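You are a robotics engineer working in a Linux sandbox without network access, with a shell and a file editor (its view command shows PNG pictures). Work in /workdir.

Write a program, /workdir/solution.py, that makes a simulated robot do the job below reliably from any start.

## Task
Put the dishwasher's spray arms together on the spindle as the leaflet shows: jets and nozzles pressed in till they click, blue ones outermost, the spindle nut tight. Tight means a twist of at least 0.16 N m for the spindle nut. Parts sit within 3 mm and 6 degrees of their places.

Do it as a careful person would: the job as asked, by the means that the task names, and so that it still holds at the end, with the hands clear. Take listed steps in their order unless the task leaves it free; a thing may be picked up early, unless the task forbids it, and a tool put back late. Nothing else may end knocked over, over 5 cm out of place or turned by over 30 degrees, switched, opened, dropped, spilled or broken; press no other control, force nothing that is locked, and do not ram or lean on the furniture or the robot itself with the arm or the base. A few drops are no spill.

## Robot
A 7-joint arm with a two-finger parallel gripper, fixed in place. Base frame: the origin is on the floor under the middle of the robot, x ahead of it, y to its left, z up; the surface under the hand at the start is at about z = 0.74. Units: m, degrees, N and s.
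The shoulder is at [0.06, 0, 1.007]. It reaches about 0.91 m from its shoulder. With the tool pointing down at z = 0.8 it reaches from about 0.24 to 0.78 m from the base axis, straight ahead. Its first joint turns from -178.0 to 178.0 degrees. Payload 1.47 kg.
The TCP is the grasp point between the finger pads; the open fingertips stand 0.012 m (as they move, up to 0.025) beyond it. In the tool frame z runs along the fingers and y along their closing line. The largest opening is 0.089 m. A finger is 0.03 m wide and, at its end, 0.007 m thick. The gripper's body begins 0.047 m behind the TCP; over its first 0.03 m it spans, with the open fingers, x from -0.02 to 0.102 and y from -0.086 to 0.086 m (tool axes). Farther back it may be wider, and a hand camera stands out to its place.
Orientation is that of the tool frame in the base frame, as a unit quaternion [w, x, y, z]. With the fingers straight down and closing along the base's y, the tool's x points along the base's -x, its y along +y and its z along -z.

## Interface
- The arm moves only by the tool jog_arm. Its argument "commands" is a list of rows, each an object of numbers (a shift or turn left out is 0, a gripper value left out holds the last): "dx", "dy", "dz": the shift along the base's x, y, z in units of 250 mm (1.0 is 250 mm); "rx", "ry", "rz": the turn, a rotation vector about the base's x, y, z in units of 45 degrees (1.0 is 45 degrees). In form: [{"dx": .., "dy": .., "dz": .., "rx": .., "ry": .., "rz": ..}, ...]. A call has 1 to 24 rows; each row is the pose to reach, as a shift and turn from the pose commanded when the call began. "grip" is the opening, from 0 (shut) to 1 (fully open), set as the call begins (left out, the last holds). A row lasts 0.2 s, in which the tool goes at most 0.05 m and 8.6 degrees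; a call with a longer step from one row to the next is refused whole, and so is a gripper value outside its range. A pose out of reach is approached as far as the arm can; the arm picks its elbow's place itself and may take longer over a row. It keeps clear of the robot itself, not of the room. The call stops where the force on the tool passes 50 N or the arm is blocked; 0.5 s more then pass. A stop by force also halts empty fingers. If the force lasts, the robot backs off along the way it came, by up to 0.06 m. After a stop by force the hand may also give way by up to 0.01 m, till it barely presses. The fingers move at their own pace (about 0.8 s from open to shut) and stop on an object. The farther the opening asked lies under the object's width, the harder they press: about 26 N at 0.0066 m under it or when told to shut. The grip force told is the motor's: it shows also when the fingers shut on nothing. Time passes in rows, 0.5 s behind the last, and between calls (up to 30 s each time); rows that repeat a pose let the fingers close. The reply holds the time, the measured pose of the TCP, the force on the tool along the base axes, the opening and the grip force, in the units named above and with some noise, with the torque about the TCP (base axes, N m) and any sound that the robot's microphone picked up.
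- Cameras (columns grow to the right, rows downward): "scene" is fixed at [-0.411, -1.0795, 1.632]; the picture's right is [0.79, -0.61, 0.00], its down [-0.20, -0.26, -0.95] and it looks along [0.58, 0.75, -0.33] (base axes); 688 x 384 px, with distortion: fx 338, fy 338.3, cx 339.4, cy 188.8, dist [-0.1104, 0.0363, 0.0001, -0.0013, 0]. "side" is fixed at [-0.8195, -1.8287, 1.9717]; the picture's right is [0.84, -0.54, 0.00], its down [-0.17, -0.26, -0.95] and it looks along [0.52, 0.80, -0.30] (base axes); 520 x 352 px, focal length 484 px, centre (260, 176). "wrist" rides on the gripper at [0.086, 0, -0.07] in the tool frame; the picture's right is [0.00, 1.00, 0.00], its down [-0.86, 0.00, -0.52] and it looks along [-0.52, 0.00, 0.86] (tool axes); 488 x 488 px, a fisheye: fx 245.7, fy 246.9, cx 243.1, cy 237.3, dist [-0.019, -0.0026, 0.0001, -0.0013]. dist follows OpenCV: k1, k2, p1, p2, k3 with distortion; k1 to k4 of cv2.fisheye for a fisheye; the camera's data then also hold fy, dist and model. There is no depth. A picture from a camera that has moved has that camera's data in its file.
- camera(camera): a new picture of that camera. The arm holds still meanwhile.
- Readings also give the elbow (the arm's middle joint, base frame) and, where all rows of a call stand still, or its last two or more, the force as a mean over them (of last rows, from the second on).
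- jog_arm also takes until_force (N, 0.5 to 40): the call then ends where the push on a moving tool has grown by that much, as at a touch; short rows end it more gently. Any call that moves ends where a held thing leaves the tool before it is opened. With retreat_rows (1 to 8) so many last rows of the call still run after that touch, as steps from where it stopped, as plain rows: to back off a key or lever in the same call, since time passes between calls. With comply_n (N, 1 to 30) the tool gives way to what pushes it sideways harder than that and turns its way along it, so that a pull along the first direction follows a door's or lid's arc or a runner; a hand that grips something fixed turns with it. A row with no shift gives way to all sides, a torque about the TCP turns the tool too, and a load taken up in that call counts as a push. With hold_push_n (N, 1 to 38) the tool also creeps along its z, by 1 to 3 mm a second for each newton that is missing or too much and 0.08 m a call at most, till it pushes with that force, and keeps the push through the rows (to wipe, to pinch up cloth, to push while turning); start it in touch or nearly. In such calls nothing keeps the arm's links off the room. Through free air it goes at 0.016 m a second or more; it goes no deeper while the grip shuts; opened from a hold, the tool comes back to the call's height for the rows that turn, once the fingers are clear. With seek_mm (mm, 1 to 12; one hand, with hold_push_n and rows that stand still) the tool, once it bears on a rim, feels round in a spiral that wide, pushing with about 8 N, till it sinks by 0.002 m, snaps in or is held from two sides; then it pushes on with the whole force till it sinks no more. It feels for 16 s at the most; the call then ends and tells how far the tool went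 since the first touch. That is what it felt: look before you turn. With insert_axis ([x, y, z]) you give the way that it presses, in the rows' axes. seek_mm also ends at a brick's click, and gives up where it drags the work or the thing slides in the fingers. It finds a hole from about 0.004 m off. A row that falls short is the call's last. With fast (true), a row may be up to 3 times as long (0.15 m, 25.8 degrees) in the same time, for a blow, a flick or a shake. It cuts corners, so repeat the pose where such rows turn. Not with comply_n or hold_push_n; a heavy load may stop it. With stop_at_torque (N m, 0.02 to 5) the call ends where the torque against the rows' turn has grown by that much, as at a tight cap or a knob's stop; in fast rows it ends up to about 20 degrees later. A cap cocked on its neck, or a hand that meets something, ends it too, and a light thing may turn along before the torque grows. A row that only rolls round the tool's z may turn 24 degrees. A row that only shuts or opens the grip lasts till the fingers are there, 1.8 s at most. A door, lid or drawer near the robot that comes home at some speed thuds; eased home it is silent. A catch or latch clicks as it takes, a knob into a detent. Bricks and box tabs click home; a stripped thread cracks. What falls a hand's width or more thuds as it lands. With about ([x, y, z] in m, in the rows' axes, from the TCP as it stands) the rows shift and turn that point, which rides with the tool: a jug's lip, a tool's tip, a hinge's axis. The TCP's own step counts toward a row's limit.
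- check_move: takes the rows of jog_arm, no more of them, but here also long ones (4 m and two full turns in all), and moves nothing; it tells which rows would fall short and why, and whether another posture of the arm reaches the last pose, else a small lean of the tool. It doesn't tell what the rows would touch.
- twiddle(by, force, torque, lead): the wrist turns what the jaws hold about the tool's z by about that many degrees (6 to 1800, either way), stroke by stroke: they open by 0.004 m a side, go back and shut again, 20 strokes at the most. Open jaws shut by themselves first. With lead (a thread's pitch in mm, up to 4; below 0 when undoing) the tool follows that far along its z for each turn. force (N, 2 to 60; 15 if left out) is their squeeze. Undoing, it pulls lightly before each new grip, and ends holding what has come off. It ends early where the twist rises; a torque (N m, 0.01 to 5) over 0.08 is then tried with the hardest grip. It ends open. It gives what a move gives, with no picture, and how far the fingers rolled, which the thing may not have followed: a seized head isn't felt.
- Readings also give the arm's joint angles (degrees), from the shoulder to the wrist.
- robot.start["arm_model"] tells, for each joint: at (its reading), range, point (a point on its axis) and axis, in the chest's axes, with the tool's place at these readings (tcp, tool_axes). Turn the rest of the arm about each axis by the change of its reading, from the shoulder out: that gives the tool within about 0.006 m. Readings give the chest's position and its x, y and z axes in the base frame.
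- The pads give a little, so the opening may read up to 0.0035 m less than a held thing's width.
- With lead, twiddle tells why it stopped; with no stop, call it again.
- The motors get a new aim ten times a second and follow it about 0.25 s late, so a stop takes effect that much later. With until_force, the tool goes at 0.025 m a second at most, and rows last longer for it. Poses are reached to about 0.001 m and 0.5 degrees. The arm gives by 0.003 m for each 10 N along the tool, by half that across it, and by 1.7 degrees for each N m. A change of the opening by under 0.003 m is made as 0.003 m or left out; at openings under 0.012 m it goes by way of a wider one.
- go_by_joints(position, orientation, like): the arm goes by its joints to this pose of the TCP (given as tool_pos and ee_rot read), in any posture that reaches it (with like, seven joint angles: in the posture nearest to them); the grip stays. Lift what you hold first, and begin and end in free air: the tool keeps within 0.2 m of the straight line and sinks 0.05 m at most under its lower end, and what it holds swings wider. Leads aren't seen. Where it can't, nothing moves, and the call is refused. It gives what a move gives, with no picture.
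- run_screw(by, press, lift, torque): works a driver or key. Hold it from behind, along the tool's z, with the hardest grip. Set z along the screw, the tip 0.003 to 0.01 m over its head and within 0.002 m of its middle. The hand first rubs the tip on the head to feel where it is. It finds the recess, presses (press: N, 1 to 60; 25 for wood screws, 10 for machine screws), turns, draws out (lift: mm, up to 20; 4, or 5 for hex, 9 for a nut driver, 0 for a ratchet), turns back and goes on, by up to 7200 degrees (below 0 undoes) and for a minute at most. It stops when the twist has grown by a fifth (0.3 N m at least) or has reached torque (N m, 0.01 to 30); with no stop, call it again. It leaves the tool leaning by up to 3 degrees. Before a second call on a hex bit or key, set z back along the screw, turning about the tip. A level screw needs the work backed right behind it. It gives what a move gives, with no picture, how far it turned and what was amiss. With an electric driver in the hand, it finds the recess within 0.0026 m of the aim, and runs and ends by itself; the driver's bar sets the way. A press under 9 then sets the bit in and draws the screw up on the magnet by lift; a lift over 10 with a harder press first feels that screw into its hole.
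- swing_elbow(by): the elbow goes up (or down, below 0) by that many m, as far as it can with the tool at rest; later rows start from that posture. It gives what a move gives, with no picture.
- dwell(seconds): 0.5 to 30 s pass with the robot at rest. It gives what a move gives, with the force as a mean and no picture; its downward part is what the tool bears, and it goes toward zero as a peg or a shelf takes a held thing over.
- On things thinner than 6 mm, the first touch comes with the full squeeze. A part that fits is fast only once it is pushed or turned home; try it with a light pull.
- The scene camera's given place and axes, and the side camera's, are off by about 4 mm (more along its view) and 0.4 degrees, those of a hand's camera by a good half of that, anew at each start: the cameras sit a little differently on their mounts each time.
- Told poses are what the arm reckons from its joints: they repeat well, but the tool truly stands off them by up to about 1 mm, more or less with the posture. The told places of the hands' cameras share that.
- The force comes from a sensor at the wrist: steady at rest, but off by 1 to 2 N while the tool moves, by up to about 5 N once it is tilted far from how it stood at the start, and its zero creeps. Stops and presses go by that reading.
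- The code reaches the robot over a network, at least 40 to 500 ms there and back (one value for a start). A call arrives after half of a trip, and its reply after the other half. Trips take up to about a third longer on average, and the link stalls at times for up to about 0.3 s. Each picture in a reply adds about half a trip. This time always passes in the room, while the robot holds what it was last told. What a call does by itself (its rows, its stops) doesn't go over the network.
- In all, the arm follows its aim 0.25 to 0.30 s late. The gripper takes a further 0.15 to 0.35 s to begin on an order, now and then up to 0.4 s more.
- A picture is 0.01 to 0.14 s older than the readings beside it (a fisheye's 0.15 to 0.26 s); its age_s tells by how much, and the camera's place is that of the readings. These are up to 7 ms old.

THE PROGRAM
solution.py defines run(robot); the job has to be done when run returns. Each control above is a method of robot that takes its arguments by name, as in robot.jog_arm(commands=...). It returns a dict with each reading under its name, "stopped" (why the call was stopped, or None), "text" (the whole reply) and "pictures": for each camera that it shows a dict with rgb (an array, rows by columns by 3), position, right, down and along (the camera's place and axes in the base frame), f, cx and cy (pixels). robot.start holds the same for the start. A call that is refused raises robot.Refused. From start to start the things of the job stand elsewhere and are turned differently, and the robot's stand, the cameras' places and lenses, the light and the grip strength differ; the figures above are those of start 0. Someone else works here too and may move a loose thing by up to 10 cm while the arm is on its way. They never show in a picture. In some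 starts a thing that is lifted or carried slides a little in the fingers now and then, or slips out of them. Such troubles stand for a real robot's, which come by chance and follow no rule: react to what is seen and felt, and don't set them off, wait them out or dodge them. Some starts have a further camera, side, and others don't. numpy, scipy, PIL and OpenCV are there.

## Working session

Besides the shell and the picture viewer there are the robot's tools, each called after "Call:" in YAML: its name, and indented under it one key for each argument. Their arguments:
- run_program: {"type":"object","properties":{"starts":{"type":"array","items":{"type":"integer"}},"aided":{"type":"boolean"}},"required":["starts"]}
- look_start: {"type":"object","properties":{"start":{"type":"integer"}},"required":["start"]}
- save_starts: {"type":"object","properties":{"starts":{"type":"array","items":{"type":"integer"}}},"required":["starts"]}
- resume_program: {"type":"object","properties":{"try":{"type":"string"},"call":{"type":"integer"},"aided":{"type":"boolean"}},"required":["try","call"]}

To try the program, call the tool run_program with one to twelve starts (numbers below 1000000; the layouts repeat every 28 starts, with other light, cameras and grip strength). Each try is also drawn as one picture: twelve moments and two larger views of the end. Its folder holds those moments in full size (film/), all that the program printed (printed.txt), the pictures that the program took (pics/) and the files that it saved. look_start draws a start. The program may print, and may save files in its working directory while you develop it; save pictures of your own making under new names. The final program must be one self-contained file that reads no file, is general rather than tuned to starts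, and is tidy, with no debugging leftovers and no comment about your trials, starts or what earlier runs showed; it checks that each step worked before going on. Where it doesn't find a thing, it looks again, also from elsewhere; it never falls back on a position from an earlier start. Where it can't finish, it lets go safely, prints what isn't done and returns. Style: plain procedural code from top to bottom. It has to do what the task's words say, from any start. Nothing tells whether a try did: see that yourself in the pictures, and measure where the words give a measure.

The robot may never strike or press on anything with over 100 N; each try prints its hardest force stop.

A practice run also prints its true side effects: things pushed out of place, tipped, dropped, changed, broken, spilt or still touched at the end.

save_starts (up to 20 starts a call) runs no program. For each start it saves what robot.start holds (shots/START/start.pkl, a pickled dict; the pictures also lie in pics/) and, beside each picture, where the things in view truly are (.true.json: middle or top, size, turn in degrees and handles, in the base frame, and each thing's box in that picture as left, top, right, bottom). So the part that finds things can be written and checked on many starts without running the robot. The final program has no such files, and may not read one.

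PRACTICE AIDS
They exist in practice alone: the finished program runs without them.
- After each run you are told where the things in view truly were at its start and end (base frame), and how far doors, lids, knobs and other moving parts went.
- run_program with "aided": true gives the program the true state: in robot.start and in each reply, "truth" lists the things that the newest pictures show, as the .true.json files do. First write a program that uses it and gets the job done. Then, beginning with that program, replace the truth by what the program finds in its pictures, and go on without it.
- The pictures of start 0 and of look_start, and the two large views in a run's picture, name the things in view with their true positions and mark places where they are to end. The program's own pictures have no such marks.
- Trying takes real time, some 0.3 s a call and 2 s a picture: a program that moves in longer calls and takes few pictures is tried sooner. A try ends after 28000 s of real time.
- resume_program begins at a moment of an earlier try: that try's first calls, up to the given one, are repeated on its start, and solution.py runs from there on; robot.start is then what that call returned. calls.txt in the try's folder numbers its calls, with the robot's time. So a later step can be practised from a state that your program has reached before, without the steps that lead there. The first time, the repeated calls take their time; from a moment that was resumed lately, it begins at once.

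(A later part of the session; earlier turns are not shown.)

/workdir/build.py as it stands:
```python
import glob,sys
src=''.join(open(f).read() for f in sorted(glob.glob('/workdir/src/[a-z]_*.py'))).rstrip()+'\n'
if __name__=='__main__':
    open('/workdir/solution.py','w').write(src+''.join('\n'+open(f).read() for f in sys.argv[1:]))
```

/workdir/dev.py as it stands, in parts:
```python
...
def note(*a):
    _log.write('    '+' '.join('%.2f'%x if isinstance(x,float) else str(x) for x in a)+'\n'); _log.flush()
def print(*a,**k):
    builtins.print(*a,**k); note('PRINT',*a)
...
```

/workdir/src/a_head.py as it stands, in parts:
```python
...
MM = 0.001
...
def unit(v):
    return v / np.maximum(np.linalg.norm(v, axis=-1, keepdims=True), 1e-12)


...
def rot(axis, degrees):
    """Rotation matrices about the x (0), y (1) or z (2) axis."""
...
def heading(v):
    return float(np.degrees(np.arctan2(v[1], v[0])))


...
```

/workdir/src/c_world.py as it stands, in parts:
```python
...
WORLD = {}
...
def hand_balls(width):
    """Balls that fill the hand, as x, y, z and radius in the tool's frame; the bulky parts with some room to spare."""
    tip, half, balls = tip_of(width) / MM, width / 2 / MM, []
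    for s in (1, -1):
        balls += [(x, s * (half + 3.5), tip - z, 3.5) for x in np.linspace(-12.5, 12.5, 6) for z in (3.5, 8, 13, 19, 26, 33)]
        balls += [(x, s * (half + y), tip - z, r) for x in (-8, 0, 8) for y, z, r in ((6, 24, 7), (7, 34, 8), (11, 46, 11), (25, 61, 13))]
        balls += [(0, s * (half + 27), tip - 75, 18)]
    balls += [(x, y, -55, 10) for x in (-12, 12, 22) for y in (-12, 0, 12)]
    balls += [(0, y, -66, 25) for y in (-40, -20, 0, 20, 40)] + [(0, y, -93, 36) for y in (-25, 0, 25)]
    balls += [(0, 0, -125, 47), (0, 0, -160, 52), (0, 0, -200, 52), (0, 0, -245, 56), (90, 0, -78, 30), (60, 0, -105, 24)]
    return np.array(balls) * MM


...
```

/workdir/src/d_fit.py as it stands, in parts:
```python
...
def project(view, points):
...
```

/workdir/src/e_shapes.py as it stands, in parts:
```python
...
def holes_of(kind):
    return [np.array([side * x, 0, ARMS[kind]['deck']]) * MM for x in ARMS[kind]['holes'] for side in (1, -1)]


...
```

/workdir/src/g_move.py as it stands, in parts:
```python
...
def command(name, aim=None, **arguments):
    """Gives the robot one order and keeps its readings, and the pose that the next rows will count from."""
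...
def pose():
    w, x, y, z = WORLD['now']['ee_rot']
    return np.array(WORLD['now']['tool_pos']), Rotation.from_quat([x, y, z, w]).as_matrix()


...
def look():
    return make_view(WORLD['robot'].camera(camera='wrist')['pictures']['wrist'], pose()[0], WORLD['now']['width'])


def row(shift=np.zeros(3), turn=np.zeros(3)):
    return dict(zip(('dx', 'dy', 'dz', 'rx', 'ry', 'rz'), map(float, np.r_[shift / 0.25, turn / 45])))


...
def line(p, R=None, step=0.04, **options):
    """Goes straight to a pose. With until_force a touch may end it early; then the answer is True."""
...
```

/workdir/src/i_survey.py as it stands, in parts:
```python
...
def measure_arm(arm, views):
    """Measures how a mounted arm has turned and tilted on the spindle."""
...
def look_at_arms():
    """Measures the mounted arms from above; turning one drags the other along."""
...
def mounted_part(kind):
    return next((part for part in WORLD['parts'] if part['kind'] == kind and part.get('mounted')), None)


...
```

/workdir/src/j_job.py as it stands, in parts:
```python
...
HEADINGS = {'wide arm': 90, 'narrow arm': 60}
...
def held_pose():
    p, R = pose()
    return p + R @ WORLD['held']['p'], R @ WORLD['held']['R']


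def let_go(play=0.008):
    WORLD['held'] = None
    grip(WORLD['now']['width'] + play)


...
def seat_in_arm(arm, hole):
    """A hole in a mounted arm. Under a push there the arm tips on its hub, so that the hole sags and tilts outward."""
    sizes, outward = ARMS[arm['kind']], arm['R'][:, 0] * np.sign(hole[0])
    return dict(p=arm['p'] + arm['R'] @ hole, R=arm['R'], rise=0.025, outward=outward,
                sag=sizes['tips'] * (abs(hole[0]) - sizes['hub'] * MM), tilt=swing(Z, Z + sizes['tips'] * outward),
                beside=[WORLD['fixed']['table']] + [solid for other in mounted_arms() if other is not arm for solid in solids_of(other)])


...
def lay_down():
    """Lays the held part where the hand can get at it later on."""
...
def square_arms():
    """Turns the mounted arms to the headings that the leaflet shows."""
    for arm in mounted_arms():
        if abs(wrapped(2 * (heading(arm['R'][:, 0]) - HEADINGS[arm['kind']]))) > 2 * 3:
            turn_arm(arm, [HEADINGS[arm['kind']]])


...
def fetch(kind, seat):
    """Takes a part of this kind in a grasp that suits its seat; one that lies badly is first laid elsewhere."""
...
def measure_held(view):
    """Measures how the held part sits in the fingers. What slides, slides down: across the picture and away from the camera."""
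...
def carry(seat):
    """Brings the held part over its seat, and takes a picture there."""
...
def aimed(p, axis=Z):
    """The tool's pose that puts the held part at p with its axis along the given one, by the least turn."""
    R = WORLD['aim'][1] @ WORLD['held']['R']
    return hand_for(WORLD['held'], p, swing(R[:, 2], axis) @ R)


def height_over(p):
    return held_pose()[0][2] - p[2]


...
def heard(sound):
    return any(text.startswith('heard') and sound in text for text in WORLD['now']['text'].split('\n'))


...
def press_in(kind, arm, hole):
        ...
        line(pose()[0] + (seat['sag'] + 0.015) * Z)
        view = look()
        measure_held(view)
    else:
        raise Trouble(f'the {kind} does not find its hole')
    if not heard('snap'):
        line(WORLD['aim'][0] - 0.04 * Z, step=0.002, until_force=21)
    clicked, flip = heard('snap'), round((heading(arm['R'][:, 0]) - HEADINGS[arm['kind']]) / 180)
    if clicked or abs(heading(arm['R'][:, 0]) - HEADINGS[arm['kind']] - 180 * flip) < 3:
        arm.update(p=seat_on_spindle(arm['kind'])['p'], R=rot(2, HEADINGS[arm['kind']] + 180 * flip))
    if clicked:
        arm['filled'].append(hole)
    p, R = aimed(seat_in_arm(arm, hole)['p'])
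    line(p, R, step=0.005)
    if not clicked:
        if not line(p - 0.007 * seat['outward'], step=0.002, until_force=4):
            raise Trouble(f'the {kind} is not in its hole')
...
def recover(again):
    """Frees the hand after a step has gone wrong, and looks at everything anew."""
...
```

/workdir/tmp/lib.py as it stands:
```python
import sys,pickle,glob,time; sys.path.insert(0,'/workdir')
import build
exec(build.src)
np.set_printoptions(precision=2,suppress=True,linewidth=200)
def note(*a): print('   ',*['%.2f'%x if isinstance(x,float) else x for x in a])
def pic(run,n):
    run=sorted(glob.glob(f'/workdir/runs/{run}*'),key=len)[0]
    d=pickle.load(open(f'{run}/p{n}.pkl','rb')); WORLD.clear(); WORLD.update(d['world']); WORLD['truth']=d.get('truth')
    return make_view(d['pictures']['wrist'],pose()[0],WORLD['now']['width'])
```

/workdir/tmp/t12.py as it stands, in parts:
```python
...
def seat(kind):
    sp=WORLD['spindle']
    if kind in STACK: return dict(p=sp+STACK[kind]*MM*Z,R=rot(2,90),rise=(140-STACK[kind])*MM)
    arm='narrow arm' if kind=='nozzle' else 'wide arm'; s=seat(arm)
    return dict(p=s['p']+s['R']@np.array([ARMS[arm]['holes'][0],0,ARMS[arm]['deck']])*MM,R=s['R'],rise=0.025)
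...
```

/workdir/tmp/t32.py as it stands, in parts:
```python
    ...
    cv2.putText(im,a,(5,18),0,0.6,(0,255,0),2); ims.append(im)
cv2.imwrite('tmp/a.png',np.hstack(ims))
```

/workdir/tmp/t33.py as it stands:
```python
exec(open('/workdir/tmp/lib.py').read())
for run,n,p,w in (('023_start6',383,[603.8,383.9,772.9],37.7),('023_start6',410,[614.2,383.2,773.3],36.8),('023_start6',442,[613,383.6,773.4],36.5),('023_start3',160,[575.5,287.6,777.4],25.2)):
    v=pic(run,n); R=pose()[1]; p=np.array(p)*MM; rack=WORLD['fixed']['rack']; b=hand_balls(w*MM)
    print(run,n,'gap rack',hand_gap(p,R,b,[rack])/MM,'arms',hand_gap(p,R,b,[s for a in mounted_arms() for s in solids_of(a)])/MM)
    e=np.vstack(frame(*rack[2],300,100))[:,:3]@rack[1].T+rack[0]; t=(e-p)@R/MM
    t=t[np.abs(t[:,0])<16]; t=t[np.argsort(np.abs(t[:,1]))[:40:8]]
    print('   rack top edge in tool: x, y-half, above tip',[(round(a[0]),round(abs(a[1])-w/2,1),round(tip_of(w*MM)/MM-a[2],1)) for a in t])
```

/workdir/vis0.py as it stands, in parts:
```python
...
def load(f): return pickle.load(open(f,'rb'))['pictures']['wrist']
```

```bash
cd /workdir && python3 - <<'E'
import re
s=open('src/c_world.py').read()
s=s.replace("""        balls += [(x, s * (half + y), tip - z, r) for x in (-8, 0, 8) for y, z, r in ((6, 24, 7), (7, 34, 8), (11, 46, 11), (25, 61, 13))]
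""","""        balls += [(x, s * (half + y), tip - 0.5, 0.5) for x in (-15, 15) for y in (0.5, 6.5)]
        balls += [(x * (13 - r), s * (half + y), tip - z, r) for x in (-1, 0, 1) for y, z, r in ((7, 7, 4.2), (7, 14, 6.5), (8, 24, 8), (9, 34, 9))]
        balls += [(x, s * (half + y), tip - z, r) for x in (-8, 0, 8) for y, z, r in ((11, 46, 11), (25, 61, 13))]
""")
open('src/c_world.py','w').write(s)
s=open('src/j_job.py').read()
s=s.replace("""    if clicked or abs(heading(arm['R'][:, 0]) - HEADINGS[arm['kind']] - 180 * flip) < 3:""","""    if abs(heading(arm['R'][:, 0]) - HEADINGS[arm['kind']] - 180 * flip) < 3:""")
open('src/j_job.py','w').write(s)
E
cat > exp.py <<'E'
def trials(hole,count,rng,out):
    arm=mounted_part('narrow arm'); kind='nozzle'
    fetch(kind, seat_in_arm(arm, hole)); view=carry(seat_in_arm(arm, hole))
    for i in range(count):
        measure_arm(arm,[view]); seat=seat_in_arm(arm,hole); o=seat['outward']; t=np.cross(Z,o)
        dr,dt=rng.uniform(-1.5,1.5,2); share=rng.choice([0,0.5,1]); fb=rng.choice(['radial','circle','seek','comply'])
        spot=seat['p']+(dr*o+dt*t)*MM; axis=unit(Z+share*0.085*o)
        rec=dict(hole=hole[0],dr=dr,dt=dt,share=share,fb=fb,seat=seat['p'],o=o,sag=seat['sag'],held=dict(WORLD['held']),A=_n[0])
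        line(*aimed(spot+0.017*Z,axis)); line(*aimed(spot+0.012*Z,axis))
        look(); rec.update(B=_n[0],pB=held_pose())
        line(WORLD['aim'][0] - (0.020 + seat['sag']) * Z, step=0.003, until_force=8)
        snap=heard('snap'); look(); h=height_over(spot - seat['sag'] * Z) / MM; rec.update(C=_n[0],pC=held_pose(),h=h)
        if h>7 and not snap:
            aim=WORLD['aim']
            if fb=='radial':
                rows=[row(x*MM*o-min(0.5+k*0.3,3)*MM*Z) for k,x in enumerate((1,2,2.5,1.5,0,-1,-2,-2.5,-1.5,0,0))]
                command('jog_arm',commands=rows)
            elif fb=='circle':
                rows=[row(min(1+k*0.25,2.5)*MM*rot(2,45*k)@o-min(0.5+k*0.2,3)*MM*Z) for k in range(17)]+[row(-0.003*Z)]*2
                command('jog_arm',commands=rows)
            elif fb=='seek':
                command('jog_arm', commands=[row()] * 2, hold_push_n=8, seek_mm=3, insert_axis=[0, 0, -1])
            else:
                command('jog_arm', commands=[row(-0.001*k*Z) for k in (1,2,3,4,4,4,4)], comply_n=1)
            snap=heard('snap'); look(); rec.update(D=_n[0],pD=held_pose(),hD=height_over(spot - seat['sag'] * Z) / MM,text=WORLD['now']['text'],F=WORLD['now']['wrist_force'])
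        note('TRIAL',hole[0],dr,dt,share,h,fb if 'D' in rec else '',rec.get('hD',''),snap)
        out.append(rec); pickle.dump(out,open('trials.pkl','wb'))
        if snap: break
        if i>=count-4 and rec.get('hD',h)<6:
            line(WORLD['aim'][0] - 0.04 * Z, step=0.002, until_force=21); snap=heard('snap'); break
        line(pose()[0] + (seat['sag'] + 0.016+(10-rec.get('hD',h))*MM) * Z)
        view=look(); measure_held(view)
    else:
        line(pose()[0]+0.02*Z); lay_down(); return
    line(*aimed(seat['p']),step=0.005); let_go(); line(WORLD['aim'][0]+0.03*Z); arm['filled'].append(hole)
def steps(): return [('ring',None,None),('wide arm',None,None),('spacer',None,None),('narrow arm',None,None)]
_run0=_run
def _run(robot):
    import os
    _run0(robot); rng=np.random.default_rng(int(os.getcwd().split('start')[1])); out=[]
    for hole in holes_of('narrow arm')[2:]:
        try: look_at_arms(); square_arms(); trials(hole,20,rng,out)
        except Trouble as t:
            print(t); recover(0)
E
python3 build.py dev.py exp.py; python3 tmp/t33.py | grep gap; python3 tmp/t30.py | grep -E "^(-15|0|15|30) "
```

```text
023_start6 383 gap rack -0.283238562039238 arms 7.495277190469787
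023_start6 410 gap rack 0.646252277467457 arms 4.440094713736995
023_start6 442 gap rack 0.690061037687326 arms 7.309412034096088
023_start3 160 gap rack 0.461791410299155 arms 16.102932479130622
-15 [ 0.84 -0.54  0.  ] -2.8 26.7 1.5275891343027788
0 [ 0.95 -0.3   0.  ] 2.5 22.4 2.9153134665291724
15 [ 1.   -0.04  0.  ] 3.5 17.7 1.9026386105780693
30 [0.98 0.22 0.  ] 3.5 12.9 2.0270972405163916Traceback (most recent call last):
  File "/workdir/tmp/t30.py", line 10, in <module>
    g=plan(part,among); held=gripped(part,g['p'],g['R']); print(can_seat(held), held['p'], held['R'][:,2])
                                          ~^^^^^
TypeError: 'NoneType' object is not subscriptable
```

Call:
run_program:
  starts: [0,2,4,5,6,7,9,10,11,12,14,16]
  aided: true

```text
start 0: the program ran to its end; ended at 856 s after 556 calls; force stops 0; side effects: none; picture: runs/024_start0/film.png
truly, at the start (base frame, m): bearing ring middle [0.459, -0.454, 0.745], turned 16.0 degrees; wide wash arm middle [0.519, -0.226, 0.752], turned -89.0 degrees; spacer sleeve middle [0.407, -0.228, 0.752], turned 156.0 degrees; narrow rinse arm middle [0.717, -0.284, 0.749], turned -93.0 degrees; blue drive jet middle [0.664, -0.11, 0.749], turned -27.0 degrees; grey wash jet middle [0.583, -0.058, 0.749], turned -177.0 degrees; grey wash jet middle [0.664, 0.171, 0.749], turned 47.0 degrees; grey wash jet middle [0.445, 0.002, 0.749], turned 37.0 degrees; grey wash jet middle [0.819, 0.11, 0.749], turned 9.0 degrees; brass rinse nozzle middle [0.623, -0.298, 0.747], turned -172.0 degrees; brass rinse nozzle middle [0.591, 0.185, 0.747], turned -63.0 degrees; brass rinse nozzle middle [0.578, -0.003, 0.747], turned 42.0 degrees; spindle nut middle [0.631, -0.366, 0.749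], turned 73.0 degrees
truly, at the end (base frame, m): bearing ring middle [0.651, -0.205, 0.78], turned 43.0 degrees; wide wash arm middle [0.65, -0.205, 0.797], turned -92.0 degrees; spacer sleeve middle [0.65, -0.205, 0.821], turned 179.0 degrees; narrow rinse arm middle [0.65, -0.205, 0.843], turned -146.0 degrees; blue drive jet middle [0.422, -0.148, 0.749], turned -90.0 degrees; grey wash jet middle [0.669, 0.171, 0.749], turned -41.0 degrees; grey wash jet middle [0.445, 0.002, 0.749], turned 37.0 degrees; grey wash jet middle [0.819, 0.11, 0.749], turned 9.0 degrees; blue drive jet middle [0.775, -0.266, 0.749], turned -157.0 degrees; brass rinse nozzle middle [0.546, -0.281, 0.849], turned -121.0 degrees; spindle nut middle [0.42, -0.385, 0.749], turned 73.0 degrees; spray arm leaflet middle [0.907, -0.316, 0.873], turned -91.0 degrees
wide arm: the narrow arm is no longer where it was
stopped in row 22: the arm was blocked (hand on something outside); the commanded pose is now the measured one

start 2: the program ran to its end; ended at 893 s after 580 calls; force stops 0; side effects: none; picture: runs/024_start2/film.png
truly, at the start (base frame, m): bearing ring middle [0.609, -0.318, 0.745], turned 7.0 degrees; wide wash arm middle [0.525, -0.176, 0.752], turned 93.0 degrees; spacer sleeve middle [0.575, -0.412, 0.752], turned 128.0 degrees; narrow rinse arm middle [0.777, -0.149, 0.749], turned -85.0 degrees; blue drive jet middle [0.33, -0.102, 0.749], turned 102.0 degrees; grey wash jet middle [0.407, -0.008, 0.749], turned 81.0 degrees; grey wash jet middle [0.401, -0.073, 0.749], turned -145.0 degrees; grey wash jet middle [0.463, 0.067, 0.749], turned 47.0 degrees; grey wash jet middle [0.674, 0.188, 0.749], turned -139.0 degrees; blue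 drive jet middle [0.708, -0.124, 0.749], turned 125.0 degrees; brass rinse nozzle middle [0.615, -0.072, 0.747], turned -145.0 degrees; brass rinse nozzle middle [0.626, -0.123, 0.747], turned -1.0 degrees; brass rinse nozzle middle [0.704, -0.05, 0.747], turned -22.0 degrees; brass rinse nozzle middle [0.649, -0.054, 0.747], turned 84.0 degrees; spindle nut middle [0.752, -0.412, 0.749], turned -150.0 degrees
truly, at the end (base frame, m): bearing ring middle [0.65, -0.205, 0.78], turned 35.0 degrees; wide wash arm middle [0.651, -0.205, 0.797], turned -90.0 degrees; spacer sleeve middle [0.65, -0.205, 0.821], turned 160.0 degrees; narrow rinse arm middle [0.651, -0.205, 0.842], turned -119.0 degrees; blue drive jet middle [0.33, -0.102, 0.749], turned 102.0 degrees; grey wash jet middle [0.407, -0.008, 0.749], turned 81.0 degrees; grey wash jet middle [0.401, -0.073, 0.749], turned -145.0 degrees; grey wash jet middle [0.463, 0.067, 0.749], turned 47.0 degrees; brass rinse nozzle middle [0.436, -0.145, 0.748], turned 180.0 degrees; brass rinse nozzle middle [0.481, -0.345, 0.747], turned 150.0 degrees; brass rinse nozzle middle [0.809, -0.081, 0.747], turned -175.0 degrees; brass rinse nozzle middle [0.436, -0.224, 0.748], turned -180.0 degrees; spindle nut middle [0.752, -0.412, 0.749], turned -150.0 degrees
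spacer: the spacer is no longer where it was
stopped in row 10: the arm was blocked (forearm on something outside); the commanded pose is now the measured one

start 4: the program ran to its end; ended at 793 s after 531 calls; force stops 0; side effects: none; picture: runs/024_start4/film.png
truly, at the start (base frame, m): bearing ring middle [0.795, -0.243, 0.745], turned -60.0 degrees; wide wash arm middle [0.517, -0.001, 0.752], turned 0.0 degrees; spacer sleeve middle [0.71, 0.095, 0.752], turned -91.0 degrees; narrow rinse arm middle [0.764, 0.04, 0.749], turned 85.0 degrees; blue drive jet middle [0.505, 0.178, 0.749], turned 15.0 degrees; grey wash jet middle [0.626, 0.437, 0.749], turned 61.0 degrees; grey wash jet middle [0.523, 0.122, 0.749], turned 96.0 degrees; grey wash jet middle [0.568, 0.068, 0.749], turned 171.0 degrees; grey wash jet middle [0.583, 0.197, 0.749], turned -8.0 degrees; blue drive jet middle [0.699, 0.201, 0.749], turned -12.0 degrees; brass rinse nozzle middle [0.487, 0.237, 0.747], turned -84.0 degrees; brass rinse nozzle middle [0.685, 0.049, 0.747], turned -92.0 degrees; brass rinse nozzle middle [0.648, 0.22, 0.747], turned 61.0 degrees; brass rinse nozzle middle [0.571, 0.135, 0.747], turned 99.0 degrees; spindle nut middle [0.615, -0.125, 0.749], turned 105.0 degrees
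truly, at the end (base frame, m): bearing ring middle [0.65, 0.095, 0.78], turned -7.0 degrees; wide wash arm middle [0.65, 0.095, 0.797], turned 89.0 degrees; spacer sleeve middle [0.65, 0.095, 0.821], turned 93.0 degrees; narrow rinse arm middle [0.65, 0.095, 0.842], turned 64.0 degrees; blue drive jet middle [0.505, 0.178, 0.749], turned 15.0 degrees; grey wash jet middle [0.523, 0.122, 0.749], turned 96.0 degrees; grey wash jet middle [0.568, 0.068, 0.749], turned 171.0 degrees; grey wash jet middle [0.583, 0.197, 0.749], turned -8.0 degrees; brass rinse nozzle middle [0.501, -0.063, 0.748], turned 150.0 degrees; brass rinse nozzle middle [0.458, 0.316, 0.748], turned 151.0 degrees; brass rinse nozzle middle [0.571, 0.135, 0.747], turned 99.0 degrees; spindle nut middle [0.615, -0.125, 0.749], turned 105.0 degrees; axle rod middle [0.504, -0.535, 0.757], turned -90.0 degrees
spacer: the held thing left the tool; the commanded pose is now the measured one
narrow arm: the narrow arm is no longer where it was
stopped in row 10: the arm was blocked (hand on something outside); the commanded pose is now the measured one

start 5: the program ran to its end; ended at 928 s after 628 calls; force stops 0; side effects: none; picture: runs/024_start5/film.png
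truly, at the start (base frame, m): bearing ring middle [0.551, -0.264, 0.745], turned -126.0 degrees; wide wash arm middle [0.487, -0.146, 0.752], turned -14.0 degrees; spacer sleeve middle [0.4, -0.255, 0.752], turned -4.0 degrees; narrow rinse arm middle [0.749, -0.173, 0.749], turned 82.0 degrees; blue drive jet middle [0.717, 0.054, 0.749], turned 123.0 degrees; grey wash jet middle [0.549, -0.014, 0.749], turned 168.0 degrees; grey wash jet middle [0.576, 0.036, 0.749], turned -2.0 degrees; grey wash jet middle [0.794, 0.258, 0.749], turned 3.0 degrees; grey wash jet middle [0.632, -0.01, 0.749], turned 56.0 degrees; blue drive jet middle [0.874, 0.175, 0.749], turned 46.0 degrees; brass rinse nozzle middle [0.464, 0.169, 0.747], turned 154.0 degrees; brass rinse nozzle middle [0.599, 0.097, 0.747], turned 37.0 degrees; brass rinse nozzle middle [0.677, -0.037, 0.747], turned 47.0 degrees; brass rinse nozzle middle [0.647, 0.219, 0.747], turned -162.0 degrees; spindle nut middle [0.662, -0.296, 0.749], turned 178.0 degrees
truly, at the end (base frame, m): bearing ring middle [0.65, -0.105, 0.78], turned -90.0 degrees; wide wash arm middle [0.65, -0.105, 0.797], turned 90.0 degrees; spacer sleeve middle [0.65, -0.105, 0.821], turned 100.0 degrees; narrow rinse arm middle [0.65, -0.106, 0.842], turned 66.0 degrees; grey wash jet middle [0.549, -0.014, 0.749], turned 168.0 degrees; grey wash jet middle [0.576, 0.036, 0.749], turned -2.0 degrees; grey wash jet middle [0.505, 0.053, 0.749], turned -30.0 degrees; brass rinse nozzle middle [0.599, -0.22, 0.85], turned -118.0 degrees; brass rinse nozzle middle [0.438, 0.097, 0.748], turned 150.0 degrees; brass rinse nozzle middle [0.478, -0.044, 0.748], turned 150.0 degrees; spindle nut middle [0.5, -0.306, 0.749], turned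 178.0 degrees; spray arm leaflet middle [0.917, -0.098, 0.873], turned -90.0 degrees
wide arm: stopped in row 5: the held thing left the tool; the commanded pose is now the measured one
spacer: the held thing left the tool; the commanded pose is now the measured one

start 6: the program ran to its end; ended at 1018 s after 628 calls; force stops 0; side effects: none; picture: runs/024_start6/film.png
truly, at the start (base frame, m): bearing ring middle [0.792, -0.043, 0.745], turned -18.0 degrees; wide wash arm middle [0.415, 0.111, 0.752], turned -112.0 degrees; spacer sleeve middle [0.683, -0.027, 0.752], turned 166.0 degrees; narrow rinse arm middle [0.728, 0.17, 0.749], turned -90.0 degrees; blue drive jet middle [0.425, 0.318, 0.749], turned 106.0 degrees; grey wash jet middle [0.628, 0.549, 0.749], turned 168.0 degrees; grey wash jet middle [0.371, 0.445, 0.749], turned -178.0 degrees; grey wash jet middle [0.568, 0.17, 0.749], turned 136.0 degrees; grey wash jet middle [0.645, 0.305, 0.749], turned -177.0 degrees; blue drive jet middle [0.507, 0.515, 0.749], turned -112.0 degrees; brass rinse nozzle middle [0.572, 0.371, 0.747], turned 97.0 degrees; brass rinse nozzle middle [0.548, 0.263, 0.747], turned -164.0 degrees; brass rinse nozzle middle [0.613, 0.384, 0.747], turned 87.0 degrees; brass rinse nozzle middle [0.567, 0.557, 0.747], turned -50.0 degrees; spindle nut middle [0.578, 0.098, 0.749], turned 126.0 degrees
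truly, at the end (base frame, m): bearing ring middle [0.65, 0.195, 0.78], turned 59.0 degrees; wide wash arm middle [0.65, 0.195, 0.797], turned -89.0 degrees; spacer sleeve middle [0.65, 0.195, 0.821], turned -179.0 degrees; narrow rinse arm middle [0.65, 0.195, 0.843], turned -110.0 degrees; blue drive jet middle [0.425, 0.318, 0.749], turned 106.0 degrees; grey wash jet middle [0.628, 0.549, 0.749], turned 168.0 degrees; grey wash jet middle [0.371, 0.445, 0.749], turned -178.0 degrees; grey wash jet middle [0.568, 0.17, 0.749], turned 136.0 degrees; blue drive jet middle [0.507, 0.515, 0.749], turned -112.0 degrees; brass rinse nozzle middle [0.572, 0.371, 0.747], turned 97.0 degrees; brass rinse nozzle middle [0.548, 0.263, 0.747], turned -164.0 degrees; brass rinse nozzle middle [0.607, 0.072, 0.85], turned -71.0 degrees; spindle nut middle [0.5, 0.055, 0.749], turned 156.0 degrees; spray arm leaflet middle [0.903, 0.229, 0.873], turned -88.0 degrees
wide arm: stopped in row 3: the held thing left the tool; the commanded pose is now the measured one
narrow arm: the narrow arm is no longer where it was

start 7: the program ran to its end; ended at 867 s after 535 calls; force stops 0; side effects: none; picture: runs/024_start7/film.png
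truly, at the start (base frame, m): bearing ring middle [0.705, -0.278, 0.745], turned 98.0 degrees; wide wash arm middle [0.603, -0.186, 0.752], turned -92.0 degrees; spacer sleeve middle [0.562, -0.409, 0.752], turned -74.0 degrees; narrow rinse arm middle [0.81, -0.155, 0.749], turned -90.0 degrees; blue drive jet middle [0.516, 0.212, 0.749], turned 160.0 degrees; grey wash jet middle [0.695, 0.193, 0.749], turned -45.0 degrees; grey wash jet middle [0.703, -0.021, 0.749], turned 165.0 degrees; grey wash jet middle [0.897, 0.095, 0.749], turned 6.0 degrees; grey wash jet middle [0.676, -0.065, 0.749], turned -133.0 degrees; blue drive jet middle [0.693, -0.224, 0.749], turned -36.0 degrees; brass rinse nozzle middle [0.702, 0.238, 0.747], turned 139.0 degrees; brass rinse nozzle middle [0.535, 0.088, 0.747], turned 40.0 degrees; brass rinse nozzle middle [0.517, -0.084, 0.747], turned -120.0 degrees; spindle nut middle [0.48, -0.176, 0.749], turned 86.0 degrees; red knob middle [0.6, 0.335, 0.754], turned -90.0 degrees; lock collar middle [0.6, 0.415, 0.749], turned -90.0 degrees
truly, at the end (base frame, m): wide wash arm middle [0.701, -0.155, 0.797], turned -89.0 degrees; narrow rinse arm middle [0.7, -0.155, 0.842], turned -131.0 degrees; blue drive jet middle [0.516, 0.212, 0.749], turned 160.0 degrees; grey wash jet middle [0.695, 0.193, 0.749], turned -45.0 degrees; grey wash jet middle [0.461, 0.068, 0.749], turned 60.0 degrees; grey wash jet middle [0.442, -0.076, 0.749], turned -30.0 degrees; brass rinse nozzle middle [0.535, 0.088, 0.747], turned 40.0 degrees; brass rinse nozzle middle [0.624, -0.245, 0.849], turned -31.0 degrees; spindle nut middle [0.48, -0.176, 0.749], turned 86.0 degrees; spray arm leaflet middle [0.953, -0.207, 0.873], turned -87.0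 degrees

start 9: the program ran to its end; ended at 639 s after 436 calls; force stops 0; side effects: none; picture: runs/024_start9/film.png
truly, at the start (base frame, m): bearing ring middle [0.615, -0.245, 0.745], turned -171.0 degrees; wide wash arm middle [0.52, -0.249, 0.752], turned -94.0 degrees; spacer sleeve middle [0.577, -0.482, 0.752], turned 136.0 degrees; narrow rinse arm middle [0.728, -0.167, 0.749], turned -111.0 degrees; blue drive jet middle [0.769, 0.059, 0.749], turned 64.0 degrees; grey wash jet middle [0.414, 0.109, 0.749], turned 29.0 degrees; grey wash jet middle [0.81, 0.136, 0.749], turned -40.0 degrees; grey wash jet middle [0.409, 0.038, 0.749], turned 51.0 degrees; grey wash jet middle [0.594, -0.016, 0.749], turned -99.0 degrees; blue drive jet middle [0.662, 0.317, 0.749], turned -141.0 degrees; brass rinse nozzle middle [0.692, 0.257, 0.747], turned 175.0 degrees; brass rinse nozzle middle [0.576, 0.058, 0.747], turned 16.0 degrees; spindle nut middle [0.66, -0.405, 0.749], turned 13.0 degrees; red knob middle [0.55, 0.385, 0.754], turned -90.0 degrees; lock collar middle [0.55, 0.465, 0.749], turned -90.0 degrees; portion ring middle [0.64, 0.385, 0.746], turned -90.0 degrees
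truly, at the end (base frame, m): bearing ring middle [0.65, -0.105, 0.78], turned -134.0 degrees; wide wash arm middle [0.65, -0.105, 0.797], turned -91.0 degrees; spacer sleeve middle [0.65, -0.105, 0.821], turned 173.0 degrees; narrow rinse arm middle [0.65, -0.105, 0.843], turned -117.0 degrees; blue drive jet middle [0.769, 0.059, 0.749], turned 64.0 degrees; grey wash jet middle [0.414, 0.109, 0.749], turned 29.0 degrees; grey wash jet middle [0.81, 0.136, 0.749], turned -40.0 degrees; grey wash jet middle [0.409, 0.038, 0.749], turned 51.0 degrees; grey wash jet middle [0.594, -0.016, 0.749], turned -99.0 degrees; blue drive jet middle [0.662, 0.317, 0.749], turned -141.0 degrees; brass rinse nozzle middle [0.735, -0.04, 0.748], turned -154.0 degrees; brass rinse nozzle middle [0.592, -0.22, 0.844], turned -155.0 degrees; spindle nut middle [0.66, -0.405, 0.749], turned 13.0 degrees; spray arm leaflet middle [0.914, -0.105, 0.873], turned -90.0 degrees

start 10: the program crashed; ended at 309 s after 137 calls; force stops 0; side effects: none; picture: runs/024_start10/film.png
truly, at the start (base frame, m): bearing ring middle [0.664, -0.273, 0.745], turned 11.0 degrees; wide wash arm middle [0.532, -0.011, 0.752], turned -89.0 degrees; spacer sleeve middle [0.81, -0.323, 0.752], turned -163.0 degrees; narrow rinse arm middle [0.702, -0.064, 0.749], turned 57.0 degrees; blue drive jet middle [0.582, 0.199, 0.749], turned 173.0 degrees; grey wash jet middle [0.623, 0.368, 0.749], turned -123.0 degrees; grey wash jet middle [0.745, 0.121, 0.749], turned -72.0 degrees; grey wash jet middle [0.631, 0.114, 0.749], turned -132.0 degrees; grey wash jet middle [0.478, 0.294, 0.749], turned 108.0 degrees; blue drive jet middle [0.469, -0.03, 0.749], turned -90.0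 degrees; brass rinse nozzle middle [0.686, 0.159, 0.747], turned -168.0 degrees; brass rinse nozzle middle [0.541, 0.398, 0.747], turned 28.0 degrees; brass rinse nozzle middle [0.42, 0.08, 0.747], turned -169.0 degrees; brass rinse nozzle middle [0.425, 0.18, 0.747], turned 101.0 degrees; spindle nut middle [0.58, -0.294, 0.749], turned 73.0 degrees
truly, at the end (base frame, m): bearing ring middle [0.65, -0.006, 0.78], turned 59.0 degrees; wide wash arm middle [0.542, -0.024, 0.752], turned -90.0 degrees; spacer sleeve middle [0.81, -0.323, 0.752], turned -163.0 degrees; narrow rinse arm middle [0.441, -0.245, 0.749], turned 90.0 degrees; blue drive jet middle [0.582, 0.199, 0.749], turned 173.0 degrees; grey wash jet middle [0.623, 0.368, 0.749], turned -123.0 degrees; grey wash jet middle [0.745, 0.121, 0.749], turned -72.0 degrees; grey wash jet middle [0.424, 0.335, 0.749], turned -30.0 degrees; grey wash jet middle [0.478, 0.294, 0.749], turned 108.0 degrees; blue drive jet middle [0.469, -0.03, 0.749], turned -90.0 degrees; brass rinse nozzle middle [0.4, 0.254, 0.748], turned -60.0 degrees; brass rinse nozzle middle [0.541, 0.398, 0.747], turned 28.0 degrees; brass rinse nozzle middle [0.42, 0.08, 0.747], turned -169.0 degrees; spindle nut middle [0.58, -0.294, 0.749], turned 73.0 degrees; spray arm leaflet middle [0.914, -0.005, 0.873], turned -90.0 degrees
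wide arm: the wide arm sticks on the spindle
wide arm: something has been put in the way
wide arm: something has been put in the way
wide arm: something has been put in the way
wide arm: something has been put in the way
Traceback (most recent call last):
  File "solution.py", line 1608, in run
    note('cwd',os.getcwd()); _run(Spy(robot))
                             ~~~~^^^^^^^^^^^^
  File "solution.py", line 1653, in _run
    try: look_at_arms(); square_arms(); trials(hole,20,rng,out)
                                        ~~~~~~^^^^^^^^^^^^^^^^^
  File "solution.py", line 1614, in trials
    fetch(kind, seat_in_arm(arm, hole)); view=carry(seat_in_arm(arm, hole))
                ~~~~~~~~~~~^^^^^^^^^^^
  File "solution.py", line 1154, in seat_in_arm
    sizes, outward = ARMS[arm['kind']], arm['R'][:, 0] * np.sign(hole[0])
                          ~~~^^^^^^^^
TypeError: 'NoneType' object is not subscriptable

start 11: the program ran to its end; ended at 661 s after 484 calls; force stops 0; side effects: none; picture: runs/024_start11/film.png
truly, at the start (base frame, m): bearing ring middle [0.643, -0.282, 0.745], turned 67.0 degrees; wide wash arm middle [0.535, -0.005, 0.752], turned -90.0 degrees; spacer sleeve middle [0.693, -0.126, 0.752], turned 47.0 degrees; narrow rinse arm middle [0.747, -0.018, 0.749], turned -88.0 degrees; blue drive jet middle [0.65, 0.235, 0.758], turned -127.0 degrees; grey wash jet middle [0.806, 0.326, 0.749], turned -113.0 degrees; grey wash jet middle [0.455, 0.005, 0.749], turned -51.0 degrees; grey wash jet middle [0.585, 0.144, 0.749], turned -165.0 degrees; grey wash jet middle [0.476, 0.222, 0.749], turned 153.0 degrees; blue drive jet middle [0.678, 0.165, 0.749], turned 91.0 degrees; brass rinse nozzle middle [0.436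, 0.353, 0.747], turned 109.0 degrees; brass rinse nozzle middle [0.614, 0.091, 0.747], turned -84.0 degrees; brass rinse nozzle middle [0.518, 0.33, 0.747], turned -163.0 degrees; brass rinse nozzle middle [0.659, 0.103, 0.747], turned 153.0 degrees; spindle nut middle [0.364, -0.163, 0.749], turned -113.0 degrees; red knob middle [0.55, 0.485, 0.754], turned -90.0 degrees
truly, at the end (base frame, m): bearing ring middle [0.65, -0.005, 0.78], turned 112.0 degrees; wide wash arm middle [0.651, -0.005, 0.797], turned -90.0 degrees; spacer sleeve middle [0.651, -0.005, 0.821], turned 59.0 degrees; narrow rinse arm middle [0.65, -0.005, 0.842], turned -131.0 degrees; grey wash jet middle [0.806, 0.326, 0.749], turned -113.0 degrees; grey wash jet middle [0.455, 0.005, 0.749], turned -51.0 degrees; grey wash jet middle [0.585, 0.144, 0.749], turned -165.0 degrees; grey wash jet middle [0.476, 0.222, 0.749], turned 153.0 degrees; brass rinse nozzle middle [0.733, 0.089, 0.854], turned 107.0 degrees; brass rinse nozzle middle [0.518, 0.33, 0.747], turned -163.0 degrees; brass rinse nozzle middle [0.426, 0.046, 0.748], turned 74.0 degrees; spindle nut middle [0.364, -0.163, 0.749], turned -113.0 degrees; spray arm leaflet middle [0.891, -0.002, 0.873], turned -89.0 degrees

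start 12: the program ran to its end; ended at 824 s after 536 calls; force stops 0; side effects: none; picture: runs/024_start12/film.png
truly, at the start (base frame, m): bearing ring middle [0.455, -0.332, 0.745], turned -78.0 degrees; wide wash arm middle [0.535, -0.105, 0.752], turned -90.0 degrees; spacer sleeve middle [0.53, -0.448, 0.752], turned -62.0 degrees; narrow rinse arm middle [0.646, -0.351, 0.749], turned 92.0 degrees; blue drive jet middle [0.688, 0.024, 0.749], turned 8.0 degrees; grey wash jet middle [0.701, 0.072, 0.749], turned -143.0 degrees; grey wash jet middle [0.709, -0.019, 0.749], turned -105.0 degrees; grey wash jet middle [0.411, -0.062, 0.749], turned 61.0 degrees; grey wash jet middle [0.692, -0.156, 0.749], turned 74.0 degrees; blue drive jet middle [0.472, -0.173, 0.749], turned 95.0 degrees; brass rinse nozzle middle [0.449, 0.153, 0.747], turned 139.0 degrees; spindle nut middle [0.59, -0.187, 0.749], turned 82.0 degrees
truly, at the end (base frame, m): bearing ring middle [0.65, -0.105, 0.78], turned -42.0 degrees; wide wash arm middle [0.65, -0.105, 0.797], turned -91.0 degrees; spacer sleeve middle [0.65, -0.105, 0.821], turned -27.0 degrees; narrow rinse arm middle [0.65, -0.105, 0.842], turned 55.0 degrees; blue drive jet middle [0.438, 0.037, 0.749], turned 150.0 degrees; grey wash jet middle [0.411, -0.062, 0.749], turned 61.0 degrees; grey wash jet middle [0.397, -0.164, 0.749], turned 180.0 degrees; brass rinse nozzle middle [0.458, -0.102, 0.748], turned 120.0 degrees; brass rinse nozzle middle [0.668, 0.257, 0.747], turned 178.0 degrees; spindle nut middle [0.519, -0.345, 0.749], turned 82.0 degrees; spray arm leaflet middle [0.867, -0.088, 0.873], turned -96.0 degrees

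start 14: the program ran to its end; ended at 724 s after 489 calls; force stops 0; side effects: none; picture: runs/024_start14/film.png
truly, at the start (base frame, m): bearing ring middle [0.718, -0.196, 0.745], turned -137.0 degrees; wide wash arm middle [0.461, -0.262, 0.752], turned -97.0 degrees; spacer sleeve middle [0.628, -0.255, 0.752], turned -60.0 degrees; narrow rinse arm middle [0.81, -0.105, 0.749], turned -90.0 degrees; blue drive jet middle [0.611, 0.299, 0.749], turned 14.0 degrees; grey wash jet middle [0.603, -0.012, 0.749], turned -14.0 degrees; grey wash jet middle [0.663, 0.061, 0.749], turned 43.0 degrees; grey wash jet middle [0.564, 0.154, 0.749], turned 76.0 degrees; blue drive jet middle [0.511, 0.035, 0.749], turned -175.0 degrees; brass rinse nozzle middle [0.564, 0.018, 0.747], turned -161.0 degrees; brass rinse nozzle middle [0.524, 0.196, 0.747], turned -154.0 degrees; spindle nut middle [0.625, -0.36, 0.749], turned -1.0 degrees
truly, at the end (base frame, m): bearing ring middle [0.7, -0.105, 0.78], turned -102.0 degrees; wide wash arm middle [0.7, -0.105, 0.797], turned -92.0 degrees; narrow rinse arm middle [0.7, -0.104, 0.842], turned -121.0 degrees; grey wash jet middle [0.603, -0.012, 0.749], turned -14.0 degrees; grey wash jet middle [0.611, 0.051, 0.749], turned -92.0 degrees; grey wash jet middle [0.446, 0.174, 0.749], turned -15.0 degrees; blue drive jet middle [0.511, 0.035, 0.749], turned -175.0 degrees; brass rinse nozzle middle [0.564, 0.018, 0.747], turned -161.0 degrees; brass rinse nozzle middle [0.561, -0.124, 0.748], turned -28.0 degrees; brass rinse nozzle middle [0.541, -0.207, 0.747], turned 0.0 degrees; spindle nut middle [0.625, -0.36, 0.749], turned -1.0 degrees; axle rod middle [0.554, -0.735, 0.757],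 turned -90.0 degrees
wide arm: the grey jet is no longer where it was
stopped in row 8: the arm was blocked (forearm on something outside); the commanded pose is now the measured one

start 16: the program ran to its end; ended at 626 s after 420 calls; force stops 0; side effects: none; picture: runs/024_start16/film.png
truly, at the start (base frame, m): bearing ring middle [0.594, -0.335, 0.745], turned 99.0 degrees; wide wash arm middle [0.468, -0.15, 0.752], turned 136.0 degrees; spacer sleeve middle [0.688, -0.053, 0.752], turned -92.0 degrees; narrow rinse arm middle [0.74, -0.123, 0.749], turned -93.0 degrees; blue drive jet middle [0.758, 0.101, 0.749], turned 5.0 degrees; grey wash jet middle [0.619, 0.024, 0.749], turned -15.0 degrees; grey wash jet middle [0.642, -0.031, 0.749], turned 11.0 degrees; grey wash jet middle [0.571, 0.219, 0.749], turned -15.0 degrees; blue drive jet middle [0.421, 0.166, 0.749], turned 3.0 degrees; brass rinse nozzle middle [0.634, 0.289, 0.747], turned 131.0 degrees; brass rinse nozzle middle [0.683, 0.294, 0.747], turned 144.0 degrees; spindle nut middle [0.674, -0.262, 0.749], turned -4.0 degrees
truly, at the end (base frame, m): bearing ring middle [0.65, -0.106, 0.78], turned 151.0 degrees; wide wash arm middle [0.65, -0.106, 0.797], turned 90.0 degrees; spacer sleeve middle [0.65, -0.106, 0.821], turned -116.0 degrees; narrow rinse arm middle [0.65, -0.105, 0.843], turned -132.0 degrees; grey wash jet middle [0.499, 0.016, 0.749], turned 90.0 degrees; grey wash jet middle [0.52, -0.068, 0.749], turned -89.0 degrees; blue drive jet middle [0.421, 0.166, 0.749], turned 3.0 degrees; spindle nut middle [0.48, -0.325, 0.749], turned -4.0 degrees; axle rod middle [0.503, -0.735, 0.757], turned -90.0 degrees
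the narrow arm could not be taken
```

```bash
cd /workdir && cat > tmp/t34.py <<'E'
import pickle,glob,numpy as np,sys
import cv2
T=[]
for d in sorted(glob.glob(f'runs/{sys.argv[1]}_start*/trials.pkl')):
    for r in pickle.load(open(d,'rb')): r['run']=d.split('/')[1]; T.append(r)
print(len(T))
for run in sorted({r['run'] for r in T}):
    for hole in (0.125,-0.125):
        S=[r for r in T if r['run']==run and r['hole']==hole]
        if S: print(run[4:],hole,' '.join('%.1f'%r['h']+('>%s%.1f'%(r['fb'][:2],r['hD']) if 'hD' in r else '') for r in S))
E
python3 tmp/t34.py 024
```

```text
346
start0 0.125 -4.1 10.0>co9.1 9.7>se3.6 7.7>ra6.5 7.2>se2.3 7.1>se1.2 5.4 6.0 4.4 5.2 3.1 3.5 2.4 1.8 2.2 3.6 3.0
start0 -0.125 6.3 12.1>ci10.7 9.6>ra9.0 -3.3 10.0>se5.7 9.0>ci8.1 3.0 8.7>ci7.5 2.9 8.6>co8.0 8.4>co7.3 7.7>se4.5 6.8 7.2>ra5.9 6.9 7.7>co6.6 6.5 5.7
start11 0.125 10.6>se5.7 11.6>co10.9 10.5>co9.8 1.1 11.5>ra10.9 5.4 8.8>co8.2 10.7>ci7.5 10.0>ra9.0 4.1 10.5>ra7.5 9.9>ra9.1 10.1>co9.3 10.3>ra7.5 9.8>co8.9 10.2>ra9.1 5.5
start11 -0.125 -5.0 6.8 -3.9 7.6>ci6.2 10.0>ra8.6 10.7>co10.3 9.5>ra8.3 8.8>ci7.8 7.8>co7.3 4.7 10.0>ci8.8 9.0>se5.4 6.9 7.4>se3.8 0.4 4.5 5.9
start12 0.125 8.8>ra7.8 9.3>ra8.4 8.9>co8.0 8.9>se4.9 8.5>ci5.6 -7.8 7.7>se4.6 7.0 7.3>se4.1 6.5 6.8 -3.1 6.4 3.2 6.2 6.7 -1.5
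start12 -0.125 9.0>co8.0 7.4>co6.7 8.4>ra7.2 2.6 8.8>ci7.7 8.7>co7.8 9.5>co8.6 3.5 8.1>ra6.6 9.2>ra7.9 2.8 7.4>se3.1 3.3 2.5 3.3 2.9 3.7
start14 0.125 10.0>se3.7 8.7>se4.4 5.9 9.3>ra8.3 4.1 9.5>se5.9 9.1>ci8.0 8.6>ci6.0 7.2>ra6.1 8.6>ra7.4 8.3>co7.5 -2.2 8.6>co7.7 7.8>ra7.0 8.4>se5.7 8.2>se3.4 10.3>co9.6 8.2>ra7.1 8.1>co7.3 8.4>ci7.4
start14 -0.125 10.5>co9.7 10.6>co9.7 10.7>se5.4 4.7 6.6
start16 0.125 3.5 10.2>ra8.5 9.0>ra8.1 8.6>se-45.9 6.3 5.4 8.3>co7.8 3.6 9.0>co8.6 9.5>se6.3 9.0>se3.8 8.9>co8.2 8.8>co7.9 8.9>ra7.9 3.9 9.0>ci8.0 9.5>se4.7
start2 0.125 3.7 9.1>se5.3 7.7>ci6.7 7.1>ra6.2 7.0>ci6.2 7.5>se3.2 5.5 6.4 5.9 5.9 7.4>se5.2 6.2 6.5 6.3 6.0 5.9 6.0
start2 -0.125 8.6>co8.0 8.2>se3.1 5.6 5.1 5.5 6.9 5.9 8.0>se1.0 7.4>ra6.4 5.6 7.3>co5.9 8.1>ra6.2
start4 0.125 8.2>co7.6 4.1 7.8>co6.8 8.6>ci5.7 8.6>co7.7 8.9>co8.2 4.7 4.4 -7.9 7.3>ra6.3 -4.4 8.1>co7.2 8.2>ci7.3 8.8>co8.1 2.5 9.7>co9.1 8.4>se5.1
start4 -0.125 8.8>se3.8 1.6 8.1>ci6.3 8.7>co7.8 4.7 3.2 9.2>ra7.8 8.8>ra7.2 8.5>se5.1 5.1 6.4 7.1>se3.0 5.2
start5 0.125 10.8>se8.1 11.1>ci10.3 11.0>ra10.4 10.7>ra9.6 11.1>co10.4 11.1>ci10.1 10.6>se8.4 10.7>ra10.0 10.9>ra10.1 10.6>ra9.4 10.2>se4.0 10.8>ci9.3 -2.3 10.8>co10.1 10.1>co9.3 10.8>ra7.2 9.8>ra8.9 9.7>co9.0 6.4 10.1>se6.3
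start5 -0.125 4.7 8.5>se4.1 6.0 6.3 4.6 -0.8 9.5>se5.2 6.9 8.3>ci7.1 7.7>ci6.4 7.3>co6.5 7.6>ra6.0 7.8>ci6.3 7.8>co6.9 8.2>ci7.0 4.3 2.9
start6 0.125 9.6>ci8.4 5.4 9.3>se6.0 9.3>co8.6 10.1>co9.1 9.3>ra6.5 8.9>se6.0 9.4>ci6.5 9.3>ra8.5 10.1>ci8.3 5.7 9.6>se5.2 13.5>co12.6 9.4>co8.7 9.5>co9.0 9.4>ra8.6 9.6>ra8.3 9.1>co8.4 9.2>co8.7 11.5>ci10.6
start6 -0.125 9.7>co9.1 9.5>se4.9 11.4>co10.2 9.6>se4.8 7.5>ci6.2 7.2>se2.5 12.4>co12.0 8.4>ra7.6 8.9>co8.4 8.9>se7.1 9.0>co8.3 8.7>ra5.9 8.7>co8.0 2.9 8.6>ra7.5 8.3>se5.0 7.8>se2.5
start7 0.125 8.9>co8.3 7.8>co6.0 7.9>co7.3 8.8>ci7.5 3.3 8.3>co7.1 8.5>ra7.5 8.8>ra7.8 8.8>ci7.7 8.4>se5.2 -2.7 8.1>ra7.2 8.0>co6.8 8.4>co7.2 8.4>se5.7 7.6>se2.6 4.7
start7 -0.125 -0.3 11.9>co11.3 9.5>se7.2 9.2>se5.9 3.7 7.2>co6.6 7.4>ci6.0 8.5>ra7.1 8.2>co7.0 -8.4 9.8>ra8.4 9.3>se-2.4 9.9>ra8.9 7.1>ci6.1 7.5>co6.6 7.6>ra5.9 7.2>se4.4
start9 0.125 9.3>se4.0 7.2>co6.0 7.2>ra5.8 6.7 7.6>co7.3 7.5>se3.7 4.0 3.6 4.5 3.8 2.2 3.6 1.0 2.6 3.7 2.3 1.8
start9 -0.125 9.4>se3.8 6.6 6.0 6.0 5.9 6.2 6.0 6.6 6.9 6.4 6.4 6.1 4.9 6.7 7.2>ra6.0 6.6 5.8
```

```bash
cd /workdir && cat > tmp/t35.py <<'E'
exec(open('/workdir/tmp/lib.py').read())
run=sys.argv[1]; T=pickle.load(open(f'runs/{run}/trials.pkl','rb')); ims=[]
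for i in map(int,sys.argv[2:]):
    r=T[i]
    for k in 'BCD':
        if k not in r: ims.append(ims[-1]*0); continue
        v=pic(run,r[k]); p,R=r['p'+k]; u=project(v,p-0.004*R[:,2]); x0,y0=int(u[0])-22,int(u[1])-22; s=5
        im=cv2.resize(np.clip(v['rgb'][y0:y0+44,x0:x0+44,::-1]*1.3,0,255).astype(np.uint8),None,fx=s,fy=s,interpolation=cv2.INTER_CUBIC)
        cv2.putText(im,{'B':'%d r%.1f t%.1f s%.1f'%(i,r['dr'],r['dt'],r['share']),'C':'h%.1f'%r['h'],'D':r['fb']+' %.1f'%r.get('hD',0)}[k],(3,14),0,0.5,(0,255,0),1); ims.append(im)
while len(ims)%6: ims.append(ims[0]*0)
cv2.imwrite('tmp/a.png',np.vstack([np.hstack(ims[r:r+6]) for r in range(0,len(ims),6)]))
E
python3 tmp/t35.py 024_start6 0 1 2 3 4 5 6 7 8 9 10 11
```

```text
(no output)
```

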